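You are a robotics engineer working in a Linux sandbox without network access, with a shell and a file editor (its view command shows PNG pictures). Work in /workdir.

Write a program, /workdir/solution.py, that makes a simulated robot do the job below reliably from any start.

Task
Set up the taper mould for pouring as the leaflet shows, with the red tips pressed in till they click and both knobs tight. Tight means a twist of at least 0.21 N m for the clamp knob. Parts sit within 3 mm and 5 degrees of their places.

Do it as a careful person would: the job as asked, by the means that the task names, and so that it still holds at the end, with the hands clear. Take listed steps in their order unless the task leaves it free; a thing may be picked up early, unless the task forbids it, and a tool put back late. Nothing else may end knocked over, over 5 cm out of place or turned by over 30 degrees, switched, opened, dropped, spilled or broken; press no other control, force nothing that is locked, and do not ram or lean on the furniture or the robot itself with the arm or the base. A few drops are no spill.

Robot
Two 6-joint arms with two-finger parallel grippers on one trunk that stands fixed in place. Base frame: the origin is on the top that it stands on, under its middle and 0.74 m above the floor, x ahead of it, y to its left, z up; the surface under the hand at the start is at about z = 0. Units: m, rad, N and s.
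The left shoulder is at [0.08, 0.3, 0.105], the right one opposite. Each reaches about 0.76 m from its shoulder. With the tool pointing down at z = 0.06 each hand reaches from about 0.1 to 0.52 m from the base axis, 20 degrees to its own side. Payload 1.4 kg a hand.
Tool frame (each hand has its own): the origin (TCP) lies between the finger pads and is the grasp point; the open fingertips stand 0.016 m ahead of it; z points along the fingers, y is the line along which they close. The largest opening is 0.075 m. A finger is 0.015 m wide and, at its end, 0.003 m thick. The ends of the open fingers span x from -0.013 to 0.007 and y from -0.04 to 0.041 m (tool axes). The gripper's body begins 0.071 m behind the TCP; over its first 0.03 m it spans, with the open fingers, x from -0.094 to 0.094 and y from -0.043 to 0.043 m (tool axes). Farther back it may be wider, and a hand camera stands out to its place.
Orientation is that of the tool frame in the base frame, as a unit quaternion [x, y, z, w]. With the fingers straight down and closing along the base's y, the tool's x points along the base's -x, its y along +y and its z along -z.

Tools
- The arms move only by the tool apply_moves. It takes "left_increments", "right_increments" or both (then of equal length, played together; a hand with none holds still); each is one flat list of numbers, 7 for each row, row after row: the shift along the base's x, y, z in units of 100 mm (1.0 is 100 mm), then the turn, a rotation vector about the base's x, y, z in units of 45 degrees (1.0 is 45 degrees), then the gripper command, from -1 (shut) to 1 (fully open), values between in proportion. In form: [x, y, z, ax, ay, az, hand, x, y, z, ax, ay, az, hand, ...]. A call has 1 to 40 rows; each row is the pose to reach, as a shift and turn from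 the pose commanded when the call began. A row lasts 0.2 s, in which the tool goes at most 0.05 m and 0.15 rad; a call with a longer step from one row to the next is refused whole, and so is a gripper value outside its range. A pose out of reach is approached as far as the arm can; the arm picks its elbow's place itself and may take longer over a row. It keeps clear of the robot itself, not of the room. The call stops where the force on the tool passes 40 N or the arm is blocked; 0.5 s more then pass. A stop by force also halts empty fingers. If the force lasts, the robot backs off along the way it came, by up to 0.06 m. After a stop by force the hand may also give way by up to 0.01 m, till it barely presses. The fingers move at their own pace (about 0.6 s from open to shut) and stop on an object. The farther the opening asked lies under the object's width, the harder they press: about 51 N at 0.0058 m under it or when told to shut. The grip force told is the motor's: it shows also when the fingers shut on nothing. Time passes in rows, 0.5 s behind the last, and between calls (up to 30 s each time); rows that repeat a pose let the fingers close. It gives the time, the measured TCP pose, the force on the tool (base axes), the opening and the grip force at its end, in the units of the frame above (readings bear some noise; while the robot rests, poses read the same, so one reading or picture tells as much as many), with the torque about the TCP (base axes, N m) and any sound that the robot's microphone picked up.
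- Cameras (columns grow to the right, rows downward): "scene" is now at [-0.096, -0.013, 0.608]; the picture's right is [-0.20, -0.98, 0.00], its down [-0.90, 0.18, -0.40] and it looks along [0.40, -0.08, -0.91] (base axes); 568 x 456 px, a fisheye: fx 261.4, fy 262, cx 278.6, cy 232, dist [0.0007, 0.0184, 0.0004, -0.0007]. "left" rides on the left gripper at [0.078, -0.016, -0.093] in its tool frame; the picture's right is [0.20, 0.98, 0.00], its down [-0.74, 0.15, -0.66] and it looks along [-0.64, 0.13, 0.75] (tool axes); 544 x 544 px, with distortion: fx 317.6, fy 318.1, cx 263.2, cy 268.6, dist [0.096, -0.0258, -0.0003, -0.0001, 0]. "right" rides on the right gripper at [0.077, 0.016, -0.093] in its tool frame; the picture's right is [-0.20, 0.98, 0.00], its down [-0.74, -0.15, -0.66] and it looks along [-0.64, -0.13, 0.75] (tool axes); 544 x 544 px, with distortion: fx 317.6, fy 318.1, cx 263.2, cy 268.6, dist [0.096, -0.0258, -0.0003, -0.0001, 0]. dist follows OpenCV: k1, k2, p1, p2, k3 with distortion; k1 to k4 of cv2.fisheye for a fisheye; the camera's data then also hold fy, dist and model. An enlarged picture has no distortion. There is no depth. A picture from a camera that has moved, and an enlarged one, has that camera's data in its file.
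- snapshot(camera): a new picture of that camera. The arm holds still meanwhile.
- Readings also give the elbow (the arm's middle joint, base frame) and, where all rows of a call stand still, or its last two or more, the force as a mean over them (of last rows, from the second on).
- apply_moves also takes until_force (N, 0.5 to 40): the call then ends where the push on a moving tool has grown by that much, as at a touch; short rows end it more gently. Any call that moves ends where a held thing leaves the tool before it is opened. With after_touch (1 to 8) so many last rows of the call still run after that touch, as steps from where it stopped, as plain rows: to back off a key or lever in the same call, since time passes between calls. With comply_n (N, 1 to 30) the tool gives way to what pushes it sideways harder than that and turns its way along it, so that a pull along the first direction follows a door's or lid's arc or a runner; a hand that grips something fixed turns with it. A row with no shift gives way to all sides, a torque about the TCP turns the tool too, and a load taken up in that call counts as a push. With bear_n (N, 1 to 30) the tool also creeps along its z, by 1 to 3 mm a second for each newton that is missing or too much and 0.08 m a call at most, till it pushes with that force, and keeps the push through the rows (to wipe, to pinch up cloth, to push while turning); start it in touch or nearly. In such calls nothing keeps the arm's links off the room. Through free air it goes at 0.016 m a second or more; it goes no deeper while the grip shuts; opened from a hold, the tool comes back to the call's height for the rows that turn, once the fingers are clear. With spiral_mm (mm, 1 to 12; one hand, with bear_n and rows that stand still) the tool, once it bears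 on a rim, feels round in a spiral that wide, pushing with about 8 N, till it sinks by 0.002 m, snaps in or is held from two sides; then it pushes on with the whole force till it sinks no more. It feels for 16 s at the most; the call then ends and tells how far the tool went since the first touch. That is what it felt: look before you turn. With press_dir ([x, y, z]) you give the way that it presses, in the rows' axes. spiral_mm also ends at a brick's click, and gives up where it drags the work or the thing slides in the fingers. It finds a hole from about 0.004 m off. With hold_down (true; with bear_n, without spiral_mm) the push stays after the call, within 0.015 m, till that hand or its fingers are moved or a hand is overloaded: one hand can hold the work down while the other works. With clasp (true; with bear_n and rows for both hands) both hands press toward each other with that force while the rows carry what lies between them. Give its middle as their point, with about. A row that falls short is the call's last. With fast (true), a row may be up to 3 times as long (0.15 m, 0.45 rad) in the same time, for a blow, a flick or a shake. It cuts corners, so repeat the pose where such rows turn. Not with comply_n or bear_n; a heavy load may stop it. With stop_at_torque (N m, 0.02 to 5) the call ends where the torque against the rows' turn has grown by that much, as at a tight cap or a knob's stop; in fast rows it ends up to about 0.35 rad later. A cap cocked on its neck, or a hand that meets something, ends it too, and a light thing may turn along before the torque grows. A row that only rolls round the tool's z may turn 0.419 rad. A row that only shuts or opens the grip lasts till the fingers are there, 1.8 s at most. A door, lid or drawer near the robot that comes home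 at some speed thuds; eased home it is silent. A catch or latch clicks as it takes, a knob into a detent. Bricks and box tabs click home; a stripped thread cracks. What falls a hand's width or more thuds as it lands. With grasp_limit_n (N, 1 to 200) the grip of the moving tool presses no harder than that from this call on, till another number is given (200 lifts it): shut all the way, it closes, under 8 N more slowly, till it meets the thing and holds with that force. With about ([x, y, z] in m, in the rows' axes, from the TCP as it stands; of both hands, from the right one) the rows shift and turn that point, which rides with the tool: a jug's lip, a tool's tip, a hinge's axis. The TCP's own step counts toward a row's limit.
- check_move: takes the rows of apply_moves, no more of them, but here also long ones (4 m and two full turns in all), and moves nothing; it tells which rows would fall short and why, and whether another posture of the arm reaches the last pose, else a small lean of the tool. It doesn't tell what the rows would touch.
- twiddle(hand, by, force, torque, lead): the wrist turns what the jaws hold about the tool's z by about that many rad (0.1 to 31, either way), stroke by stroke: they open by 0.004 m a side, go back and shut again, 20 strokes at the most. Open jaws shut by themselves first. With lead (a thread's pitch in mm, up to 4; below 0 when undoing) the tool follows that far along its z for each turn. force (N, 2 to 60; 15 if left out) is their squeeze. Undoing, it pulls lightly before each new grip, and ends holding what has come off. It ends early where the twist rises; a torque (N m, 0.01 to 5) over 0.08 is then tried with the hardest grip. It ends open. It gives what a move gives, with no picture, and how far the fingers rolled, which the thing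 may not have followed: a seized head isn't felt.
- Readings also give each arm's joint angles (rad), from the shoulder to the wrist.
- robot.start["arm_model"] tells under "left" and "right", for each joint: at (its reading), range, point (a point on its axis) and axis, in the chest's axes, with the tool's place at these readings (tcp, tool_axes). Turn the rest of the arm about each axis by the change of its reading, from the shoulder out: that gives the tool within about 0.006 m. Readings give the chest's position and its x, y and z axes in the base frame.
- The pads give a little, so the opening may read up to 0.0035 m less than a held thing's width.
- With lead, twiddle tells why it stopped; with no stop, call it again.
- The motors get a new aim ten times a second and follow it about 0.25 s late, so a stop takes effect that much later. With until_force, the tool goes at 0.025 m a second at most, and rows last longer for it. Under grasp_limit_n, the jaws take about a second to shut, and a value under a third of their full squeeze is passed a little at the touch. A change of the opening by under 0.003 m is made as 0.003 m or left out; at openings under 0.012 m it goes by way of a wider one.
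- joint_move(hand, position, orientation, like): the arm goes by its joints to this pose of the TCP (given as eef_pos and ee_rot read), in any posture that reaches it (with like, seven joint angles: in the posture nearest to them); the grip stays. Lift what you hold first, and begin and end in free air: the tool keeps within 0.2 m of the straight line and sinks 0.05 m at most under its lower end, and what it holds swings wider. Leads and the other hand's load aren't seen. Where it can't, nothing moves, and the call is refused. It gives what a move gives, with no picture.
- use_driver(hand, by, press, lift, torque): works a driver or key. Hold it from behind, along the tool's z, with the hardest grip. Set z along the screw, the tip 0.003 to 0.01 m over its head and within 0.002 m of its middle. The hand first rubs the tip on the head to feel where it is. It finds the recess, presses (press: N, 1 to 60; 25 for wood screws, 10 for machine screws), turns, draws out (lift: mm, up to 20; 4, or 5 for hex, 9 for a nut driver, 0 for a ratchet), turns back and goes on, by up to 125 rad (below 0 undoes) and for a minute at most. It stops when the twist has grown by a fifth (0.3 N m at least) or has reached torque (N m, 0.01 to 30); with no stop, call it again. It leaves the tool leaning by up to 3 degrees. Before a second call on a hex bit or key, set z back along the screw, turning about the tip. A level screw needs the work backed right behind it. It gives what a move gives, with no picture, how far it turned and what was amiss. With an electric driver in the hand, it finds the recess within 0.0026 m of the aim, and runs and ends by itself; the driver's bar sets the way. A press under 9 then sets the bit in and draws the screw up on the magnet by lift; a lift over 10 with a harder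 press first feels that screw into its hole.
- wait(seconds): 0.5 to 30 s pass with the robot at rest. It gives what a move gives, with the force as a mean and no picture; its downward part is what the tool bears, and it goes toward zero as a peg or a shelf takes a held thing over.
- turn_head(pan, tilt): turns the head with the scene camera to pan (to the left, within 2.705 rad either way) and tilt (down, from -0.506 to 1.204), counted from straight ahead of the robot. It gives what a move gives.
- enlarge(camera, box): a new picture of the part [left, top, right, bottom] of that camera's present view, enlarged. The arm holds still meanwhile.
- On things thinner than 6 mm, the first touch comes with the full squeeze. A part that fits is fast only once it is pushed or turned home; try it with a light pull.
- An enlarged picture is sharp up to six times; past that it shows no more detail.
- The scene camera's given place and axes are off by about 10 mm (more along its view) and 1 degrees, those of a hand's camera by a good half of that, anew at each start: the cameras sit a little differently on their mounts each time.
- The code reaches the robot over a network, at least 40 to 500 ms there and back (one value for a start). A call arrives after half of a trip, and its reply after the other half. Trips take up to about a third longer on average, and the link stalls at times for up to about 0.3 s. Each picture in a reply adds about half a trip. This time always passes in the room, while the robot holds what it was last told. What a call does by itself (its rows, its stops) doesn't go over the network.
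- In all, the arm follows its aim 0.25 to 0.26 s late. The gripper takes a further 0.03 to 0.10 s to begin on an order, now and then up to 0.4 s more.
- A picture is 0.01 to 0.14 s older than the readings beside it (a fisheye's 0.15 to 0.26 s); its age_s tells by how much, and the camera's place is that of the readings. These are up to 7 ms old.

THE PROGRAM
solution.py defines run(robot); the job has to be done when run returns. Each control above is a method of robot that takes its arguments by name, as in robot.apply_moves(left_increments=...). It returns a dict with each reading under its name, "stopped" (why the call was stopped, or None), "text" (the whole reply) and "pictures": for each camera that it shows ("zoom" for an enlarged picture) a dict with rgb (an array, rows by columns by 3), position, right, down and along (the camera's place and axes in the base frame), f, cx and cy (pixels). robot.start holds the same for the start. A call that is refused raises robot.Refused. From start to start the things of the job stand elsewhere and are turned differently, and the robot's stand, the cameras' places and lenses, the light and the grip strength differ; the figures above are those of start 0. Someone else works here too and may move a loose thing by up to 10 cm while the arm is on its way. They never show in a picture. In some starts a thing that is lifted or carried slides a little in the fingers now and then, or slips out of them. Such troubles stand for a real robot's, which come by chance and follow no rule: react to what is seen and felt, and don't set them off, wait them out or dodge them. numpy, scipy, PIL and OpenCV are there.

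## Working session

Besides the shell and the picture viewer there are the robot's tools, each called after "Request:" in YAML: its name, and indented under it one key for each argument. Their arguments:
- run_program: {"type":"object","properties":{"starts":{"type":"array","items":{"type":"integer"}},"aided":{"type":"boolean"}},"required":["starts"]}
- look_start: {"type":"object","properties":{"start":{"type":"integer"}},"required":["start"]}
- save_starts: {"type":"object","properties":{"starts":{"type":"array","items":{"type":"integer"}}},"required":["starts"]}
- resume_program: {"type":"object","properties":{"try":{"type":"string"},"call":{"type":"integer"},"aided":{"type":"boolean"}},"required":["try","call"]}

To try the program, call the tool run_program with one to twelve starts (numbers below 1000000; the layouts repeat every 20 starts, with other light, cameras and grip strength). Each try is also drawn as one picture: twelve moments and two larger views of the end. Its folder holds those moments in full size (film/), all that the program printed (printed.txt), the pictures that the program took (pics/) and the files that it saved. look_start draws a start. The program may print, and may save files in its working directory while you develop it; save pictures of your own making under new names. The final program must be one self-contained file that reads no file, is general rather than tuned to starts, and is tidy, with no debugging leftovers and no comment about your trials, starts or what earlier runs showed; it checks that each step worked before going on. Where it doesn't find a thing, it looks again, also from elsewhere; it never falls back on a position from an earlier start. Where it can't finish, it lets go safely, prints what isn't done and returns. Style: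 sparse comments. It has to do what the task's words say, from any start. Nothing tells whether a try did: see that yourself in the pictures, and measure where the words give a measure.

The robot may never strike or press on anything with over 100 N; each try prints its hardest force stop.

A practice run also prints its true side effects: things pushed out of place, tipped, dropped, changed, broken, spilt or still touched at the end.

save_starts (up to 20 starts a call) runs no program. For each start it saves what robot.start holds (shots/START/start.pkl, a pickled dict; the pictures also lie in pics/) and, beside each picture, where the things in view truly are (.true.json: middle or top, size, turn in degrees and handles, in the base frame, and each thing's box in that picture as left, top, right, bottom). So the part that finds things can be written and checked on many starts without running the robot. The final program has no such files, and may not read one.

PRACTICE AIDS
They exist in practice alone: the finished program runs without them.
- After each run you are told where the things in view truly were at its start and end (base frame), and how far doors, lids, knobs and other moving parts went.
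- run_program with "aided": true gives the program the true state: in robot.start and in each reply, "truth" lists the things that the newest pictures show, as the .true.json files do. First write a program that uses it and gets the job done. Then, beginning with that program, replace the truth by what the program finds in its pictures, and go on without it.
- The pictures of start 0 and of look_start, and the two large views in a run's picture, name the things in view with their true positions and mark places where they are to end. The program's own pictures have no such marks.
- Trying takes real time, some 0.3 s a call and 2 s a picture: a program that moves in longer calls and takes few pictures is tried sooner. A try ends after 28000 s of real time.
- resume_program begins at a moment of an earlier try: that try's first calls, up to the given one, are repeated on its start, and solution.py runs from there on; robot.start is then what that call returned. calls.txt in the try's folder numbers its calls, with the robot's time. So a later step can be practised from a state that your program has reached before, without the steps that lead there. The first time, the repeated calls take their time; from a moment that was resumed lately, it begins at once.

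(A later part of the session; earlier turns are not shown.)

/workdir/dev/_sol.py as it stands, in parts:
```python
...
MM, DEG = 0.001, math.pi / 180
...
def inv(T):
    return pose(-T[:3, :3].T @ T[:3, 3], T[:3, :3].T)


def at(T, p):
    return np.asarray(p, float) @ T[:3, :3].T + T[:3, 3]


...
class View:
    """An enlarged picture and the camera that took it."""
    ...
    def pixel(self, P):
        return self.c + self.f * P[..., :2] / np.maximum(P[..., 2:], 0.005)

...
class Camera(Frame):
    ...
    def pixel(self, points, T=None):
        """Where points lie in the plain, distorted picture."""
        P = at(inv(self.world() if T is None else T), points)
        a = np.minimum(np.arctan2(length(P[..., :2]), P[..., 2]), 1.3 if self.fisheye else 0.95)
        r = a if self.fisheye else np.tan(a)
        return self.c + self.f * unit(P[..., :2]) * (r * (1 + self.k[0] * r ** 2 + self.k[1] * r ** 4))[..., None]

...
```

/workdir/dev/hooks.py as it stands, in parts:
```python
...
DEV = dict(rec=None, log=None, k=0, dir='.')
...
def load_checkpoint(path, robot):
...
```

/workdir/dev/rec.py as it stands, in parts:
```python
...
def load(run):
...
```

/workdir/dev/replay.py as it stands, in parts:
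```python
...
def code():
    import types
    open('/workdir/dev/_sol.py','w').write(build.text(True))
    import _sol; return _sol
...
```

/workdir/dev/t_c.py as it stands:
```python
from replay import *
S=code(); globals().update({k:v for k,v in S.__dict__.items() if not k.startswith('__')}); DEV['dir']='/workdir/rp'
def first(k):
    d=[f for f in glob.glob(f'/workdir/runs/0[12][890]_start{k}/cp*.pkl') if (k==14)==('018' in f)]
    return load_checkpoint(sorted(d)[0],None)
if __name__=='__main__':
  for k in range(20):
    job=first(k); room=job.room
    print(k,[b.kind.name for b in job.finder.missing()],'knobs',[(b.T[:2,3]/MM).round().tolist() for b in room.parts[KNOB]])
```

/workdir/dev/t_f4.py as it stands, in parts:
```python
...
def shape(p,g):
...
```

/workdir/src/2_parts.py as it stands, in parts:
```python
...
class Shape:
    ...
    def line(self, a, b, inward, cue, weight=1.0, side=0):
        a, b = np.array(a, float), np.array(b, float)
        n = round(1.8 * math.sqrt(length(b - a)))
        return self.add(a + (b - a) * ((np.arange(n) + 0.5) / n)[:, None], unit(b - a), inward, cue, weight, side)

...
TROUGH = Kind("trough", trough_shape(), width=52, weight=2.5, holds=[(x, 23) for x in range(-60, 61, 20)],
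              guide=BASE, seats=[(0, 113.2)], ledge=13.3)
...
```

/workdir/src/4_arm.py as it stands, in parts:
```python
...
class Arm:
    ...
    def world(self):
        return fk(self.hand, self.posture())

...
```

View /tmp/m.png

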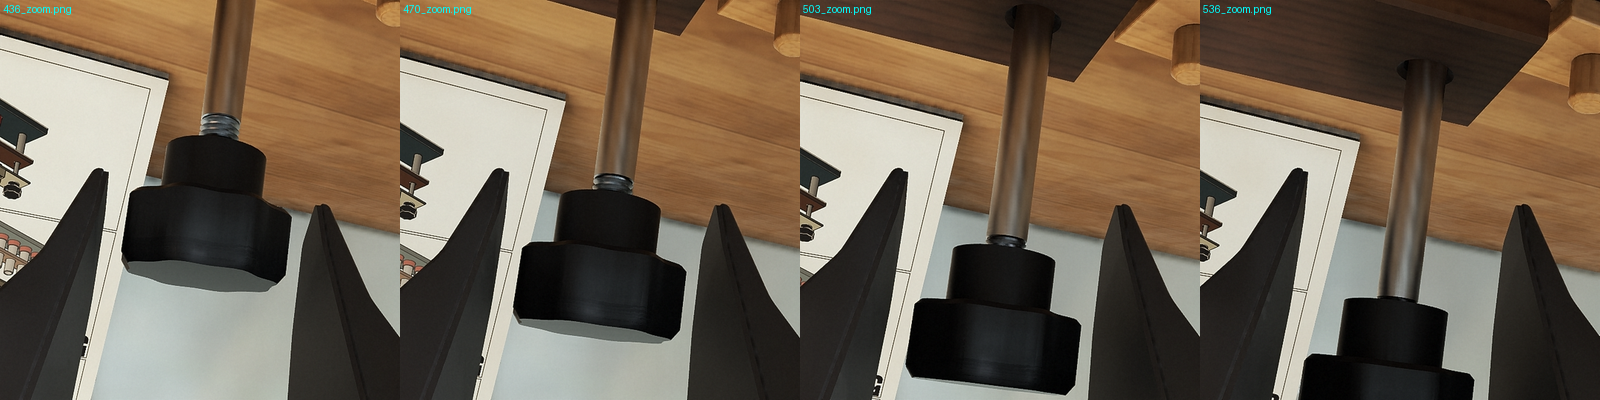

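```bash
cd /workdir; cat dev/res.py dev/t_p.py dev/replay.py; sed -n '386,400p' runs/026_start14/calls.txt | cut -c1-150; python3 dev/res.py knob 026_start14 | head -30; python3 - <<'E'
import cv2
a=cv2.imread('runs/025_start14/see0113.jpg'); print(a.shape)
import glob
p=sorted(glob.glob('runs/025_start14/pics/*.png'))[-2]; b=cv2.imread(p)
h=a.shape[0]; s=slice(int(h*.42),int(h*.72)),slice(int(h*.27),int(h*.85))
cv2.imwrite('/tmp/m.png',cv2.vconcat([cv2.resize(i[s],None,fx=3,fy=3,interpolation=cv2.INTER_CUBIC) for i in (a,b)]))
E
```

```text
import sys,pickle,glob,numpy as np,collections
G=collections.defaultdict(list)
for run in sys.argv[2:]:
  for d in glob.glob(f'/workdir/runs/{run}*/res.pkl'):
    f=open(d,'rb')
    while True:
        try: k,cam,kind,e,r,s,scale=pickle.load(f)
        except EOFError: break
        if kind not in sys.argv[1].split(','): continue
        for i in range(len(e)):
            p=e['point'][i]*1000; vert=abs(e['along'][i][2])>.9
            straight=np.abs(e['along'][i]).max()>.9999
            key=(kind,'scene' if cam=='scene' else 'hand',int(e['cue'][i]),int(e['side'][i]),round(float(e['weight'][i]),1),'vert z%d'%(p[2]//20*20) if vert else ('line' + 'xy'[int(abs(e['along'][i][1])>.5)] if straight else 'ring')+' z%.0f'%p[2])
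            G[key].append((r[i],s[i]))
for k in sorted(G):
    a=np.array(G[k]); ok=a[:,1]>.06
    if len(a)>25: print(*k,'n',len(a),'found %.2f'%ok.mean(),'inward res',np.percentile(a[ok,0],[25,50,75]).round(2) if ok.any() else '', 'str %.2f'%np.median(a[:,1]))
from t_c import *
import time,json
EXTRA={8:(BRIDGE,flat(.155,.015,0,-91*DEG)),12:(TIP,flat(.102,.421)),15:(TIP,flat(.079,.435)),17:(TIP,flat(.09,.45)),19:(TIP,flat(.07,.58))}
def prepared(k):
    job=first(k); room=job.room
    for a in room.arms: a.q=PARK.copy(); a.errors*=0; a.calibrated=True
    if k in EXTRA:
        for b in room.parts[EXTRA[k][0]]:
            if not b.known: b.put(EXTRA[k][1],spread(1,1))
    if k==18:
        room.parts[BLOCK][0].put(flat(.297,-.149,0,-85*DEG),spread(1,1))
        for b in room.parts[PIN]: b.known=True
    return job
if __name__=='__main__':
  for k in [int(a) for a in sys.argv[1:]] or range(20):
    job=prepared(k); room=job.room; out=[]; t=time.time()
    for kind in ORDER:
        out.append(kind.name[:3].upper())
        while not all(b.seated for b in room.parts[kind]):
            body,guide,seat=job.next_pair(kind)
            cost,arm,G=plan(room,body,guide.world()@seat,kind.ledges[0]+HOVER+.01)
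            hold=at(G,PAD)
            out.append(f'{arm.hand[0]}{180-tilt_of(G)/DEG:.0f}'+(f'@{hold[0]/MM:.0f}' if kind.long else '')+(f'({cost:.0f})' if cost>6 else '') if cost<1e9 else '**X**')
            body.put(seat,spread(1,1),guide); body.seated=True
    print(k,*out,'%.0fs'%(time.time()-t),flush=True)
"""replay.py RUN: feeds a recorded run's replies to the present code (valid while the calls are the same)"""
import sys,os,glob,shutil; sys.path.insert(0,'/workdir/dev')
import rec,build,cv2
class End(BaseException): pass
class Replay:
    replay=True
    class Refused(Exception): pass
    def __init__(s,run): s.log=rec.load(run); s.k=0; s.start=s.get()
    def get(s):
        r=dict(s.log[s.k]['r']); r['pictures']={c:dict(p,rgb=cv2.imread(p['file'])[...,::-1].copy()) for c,p in r['pictures'].items() if os.path.exists(p.get('file',''))}; s.k+=1; return r
    def __getattr__(s,name):
        def g(**kw):
            if s.k>=len(s.log) or s.log[s.k]['name']!=name: raise End(f'call {s.k}: {name}')
            return s.get()
        return g
def code():
    import types
    open('/workdir/dev/_sol.py','w').write(build.text(True))
    import _sol; return _sol
if __name__=='__main__':
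    S=code(); shutil.rmtree('/workdir/rp',ignore_errors=True); os.makedirs('/workdir/rp'); S.DEV['dir']='/workdir/rp'
    for a in sys.argv[2:]: exec(a,S.__dict__)
    try: S.run(Replay(sys.argv[1]))
    except End as e: print('replay ended at',e)
386 535.6 s apply_moves
387 544.0 s apply_moves
388 544.7 s apply_moves
389 545.5 s apply_moves
390 548.5 s apply_moves
391 548.5 s enlarge
392 550.3 s apply_moves
393 557.5 s apply_moves
394 558.3 s apply_moves
395 559.2 s apply_moves
396 562.2 s apply_moves
397 563.6 s apply_moves
398 570.8 s apply_moves
399 571.6 s apply_moves
400 572.5 s apply_moves
knob hand 2 -1 0.6 ring z12 n 154 found 0.89 inward res [-0.5  -0.3  -0.05] str 0.78
knob hand 2 1 1.0 ring z25 n 178 found 0.98 inward res [-0.11 -0.01  0.13] str 0.69
(568, 568, 3)
```

View /tmp/m.png

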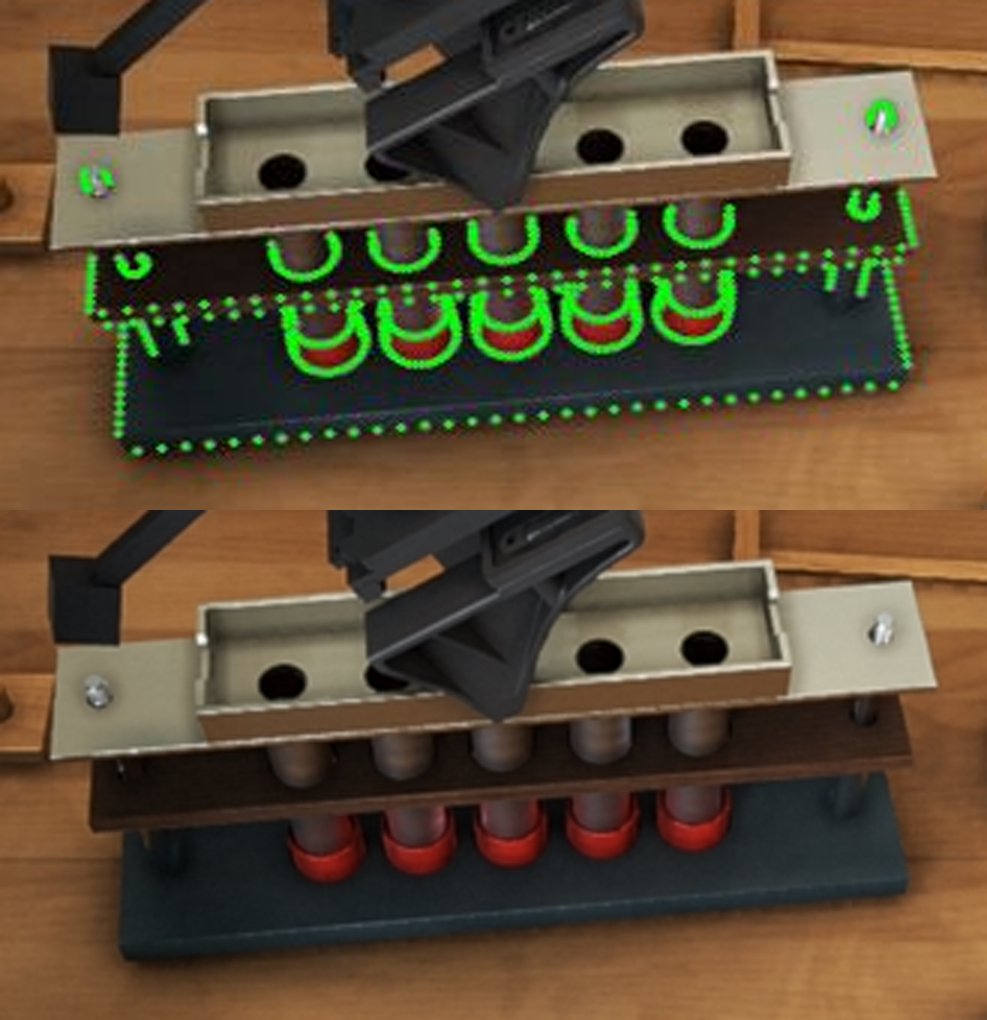

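```bash
cd /workdir; cat dev/t_c.py; cat > /tmp/n.py <<'E'
import sys; sys.path.insert(0,'/workdir/dev')
import replay,rec,glob,cv2,numpy as np,json
S=replay.code(); from _sol import *
S.DEV['dir']='/tmp'
class R: pass
job=load_checkpoint('/workdir/runs/025_start14/cp0368.pkl',R()); room=job.room
f=sorted(glob.glob('/workdir/runs/025_start14/pics/*.png'))[-1]; j=json.load(open(f[:-3]+'json')); j['rgb']=cv2.imread(f)[...,::-1]
cam=room.arms[0].camera; v=View(j,cam); tr=room.parts[TROUGH][0]
M=inv(cam.world())@tr.world()
s=1 if at(M,(.1,0,0))[2]>at(M,(-.1,0,0))[2] else -1
ys,zs=np.meshgrid(np.arange(-30,30,.1),np.arange(40,5,-.1))
uv=v.pixel(at(M,np.stack([0*ys+s*105,ys,zs],-1)*MM))
im=cv2.remap(j['rgb'][...,::-1].copy(),uv[...,0].astype('f4'),uv[...,1].astype('f4'),cv2.INTER_CUBIC)
for z in (10,19,28): cv2.line(im,(0,int((40-z)*10)),(40,int((40-z)*10)),(0,0,255))
for y in (-8,8,-23,23): cv2.line(im,(int((30+y)*10),300),(int((30+y)*10),350),(0,0,255))
cv2.imwrite('/tmp/m.png',im)
E
python3 /tmp/n.py; python3 dev/res.py tube,tip 025 021_start | head -30; python3 -c "
import json,glob
for f in glob.glob('/workdir/shots/14/pics/*scene.true.json')+glob.glob('/workdir/shots/8/pics/*scene.true.json'):
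    d=json.load(open(f)); d=d['things'] if isinstance(d,dict) else d
    for t in d:
        if 'bridge' in t['name'] or 'knob' in t['name']: print(t)
"
```

```text
from replay import *
S=code(); globals().update({k:v for k,v in S.__dict__.items() if not k.startswith('__')}); DEV['dir']='/workdir/rp'
def first(k):
    d=[f for f in glob.glob(f'/workdir/runs/0[12][890]_start{k}/cp*.pkl') if (k==14)==('018' in f)]
    return load_checkpoint(sorted(d)[0],None)
if __name__=='__main__':
  for k in range(20):
    job=first(k); room=job.room
    print(k,[b.kind.name for b in job.finder.missing()],'knobs',[(b.T[:2,3]/MM).round().tolist() for b in room.parts[KNOB]])
tip hand 0 -1 0.7 liney z24 n 53 found 1.00 inward res [-0.31 -0.1   0.19] str 1.00
tip hand 0 -1 0.7 ring z24 n 811 found 1.00 inward res [-0.37 -0.12  0.02] str 1.04
tip hand 3 -1 0.7 ring z0 n 768 found 0.99 inward res [-0.28 -0.08  0.03] str 0.36
tip hand 3 0 1.0 vert z0 n 550 found 0.99 inward res [-0.31 -0.1   0.01] str 0.28
tip hand 3 1 1.0 ring z23 n 1043 found 1.00 inward res [-0.18 -0.07  0.01] str 0.50
tip scene 0 -1 0.7 ring z24 n 150 found 1.00 inward res [-0.48 -0.42 -0.3 ] str 1.07
tip scene 3 -1 0.7 ring z0 n 185 found 1.00 inward res [-0.34 -0.17  0.01] str 0.35
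tip scene 3 0 1.0 vert z0 n 133 found 1.00 inward res [-0.35 -0.07  0.09] str 0.37
tip scene 3 1 1.0 ring z23 n 174 found 1.00 inward res [-0.39 -0.29 -0.12] str 0.44
tube hand 0 -1 0.3 ring z1 n 146 found 0.98 inward res [-0.03  0.02  0.12] str 0.46
tube hand 0 0 0.3 vert z0 n 137 found 0.99 inward res [-0.06  0.    0.08] str 0.42
tube hand 0 0 0.3 vert z20 n 191 found 0.96 inward res [-0.04  0.01  0.06] str 0.42
tube hand 0 0 0.3 vert z40 n 184 found 1.00 inward res [-0.02  0.02  0.08] str 0.42
tube hand 0 0 0.3 vert z60 n 171 found 0.99 inward res [-0.03  0.03  0.09] str 0.38
tube hand 0 0 0.3 vert z80 n 114 found 1.00 inward res [0.   0.08 0.14] str 0.45
tube hand 1 0 1.0 liney z99 n 36 found 0.86 inward res [-0.09 -0.02  0.05] str 0.58
tube hand 1 0 1.0 ring z99 n 936 found 0.69 inward res [-0.45 -0.01  0.17] str 0.39
tube hand 2 0 1.0 liney z100 n 41 found 0.98 inward res [-0.07 -0.01  0.04] str 2.02
tube hand 2 0 1.0 ring z100 n 902 found 0.99 inward res [-0.04 -0.    0.04] str 2.12
tube scene 0 -1 0.3 ring z1 n 60 found 0.93 inward res [-0.54 -0.29  0.05] str 0.33
tube scene 0 0 0.3 vert z0 n 30 found 0.73 inward res [-0.29 -0.16  0.34] str 0.34
tube scene 0 0 0.3 vert z20 n 40 found 1.00 inward res [-0.08  0.06  0.2 ] str 0.56
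tube scene 0 0 0.3 vert z40 n 40 found 1.00 inward res [0.03 0.11 0.24] str 0.37
{'name': 'wick bridge', 'centre': [0.408, 0.052, 0.006], 'size': [0.228, 0.016, 0.012], 'yaw': -90.0, 'tilt': 0, 'foot_top_z': [0.0, 0.012], 'box': [216, 190, 294, 200]}
{'name': 'wick bridge', 'centre': [0.143, 0.015, 0.006], 'size': [0.228, 0.016, 0.012], 'yaw': -91.0, 'tilt': 0, 'foot_top_z': [0.0, 0.012], 'box': [223, 369, 316, 379]}
```

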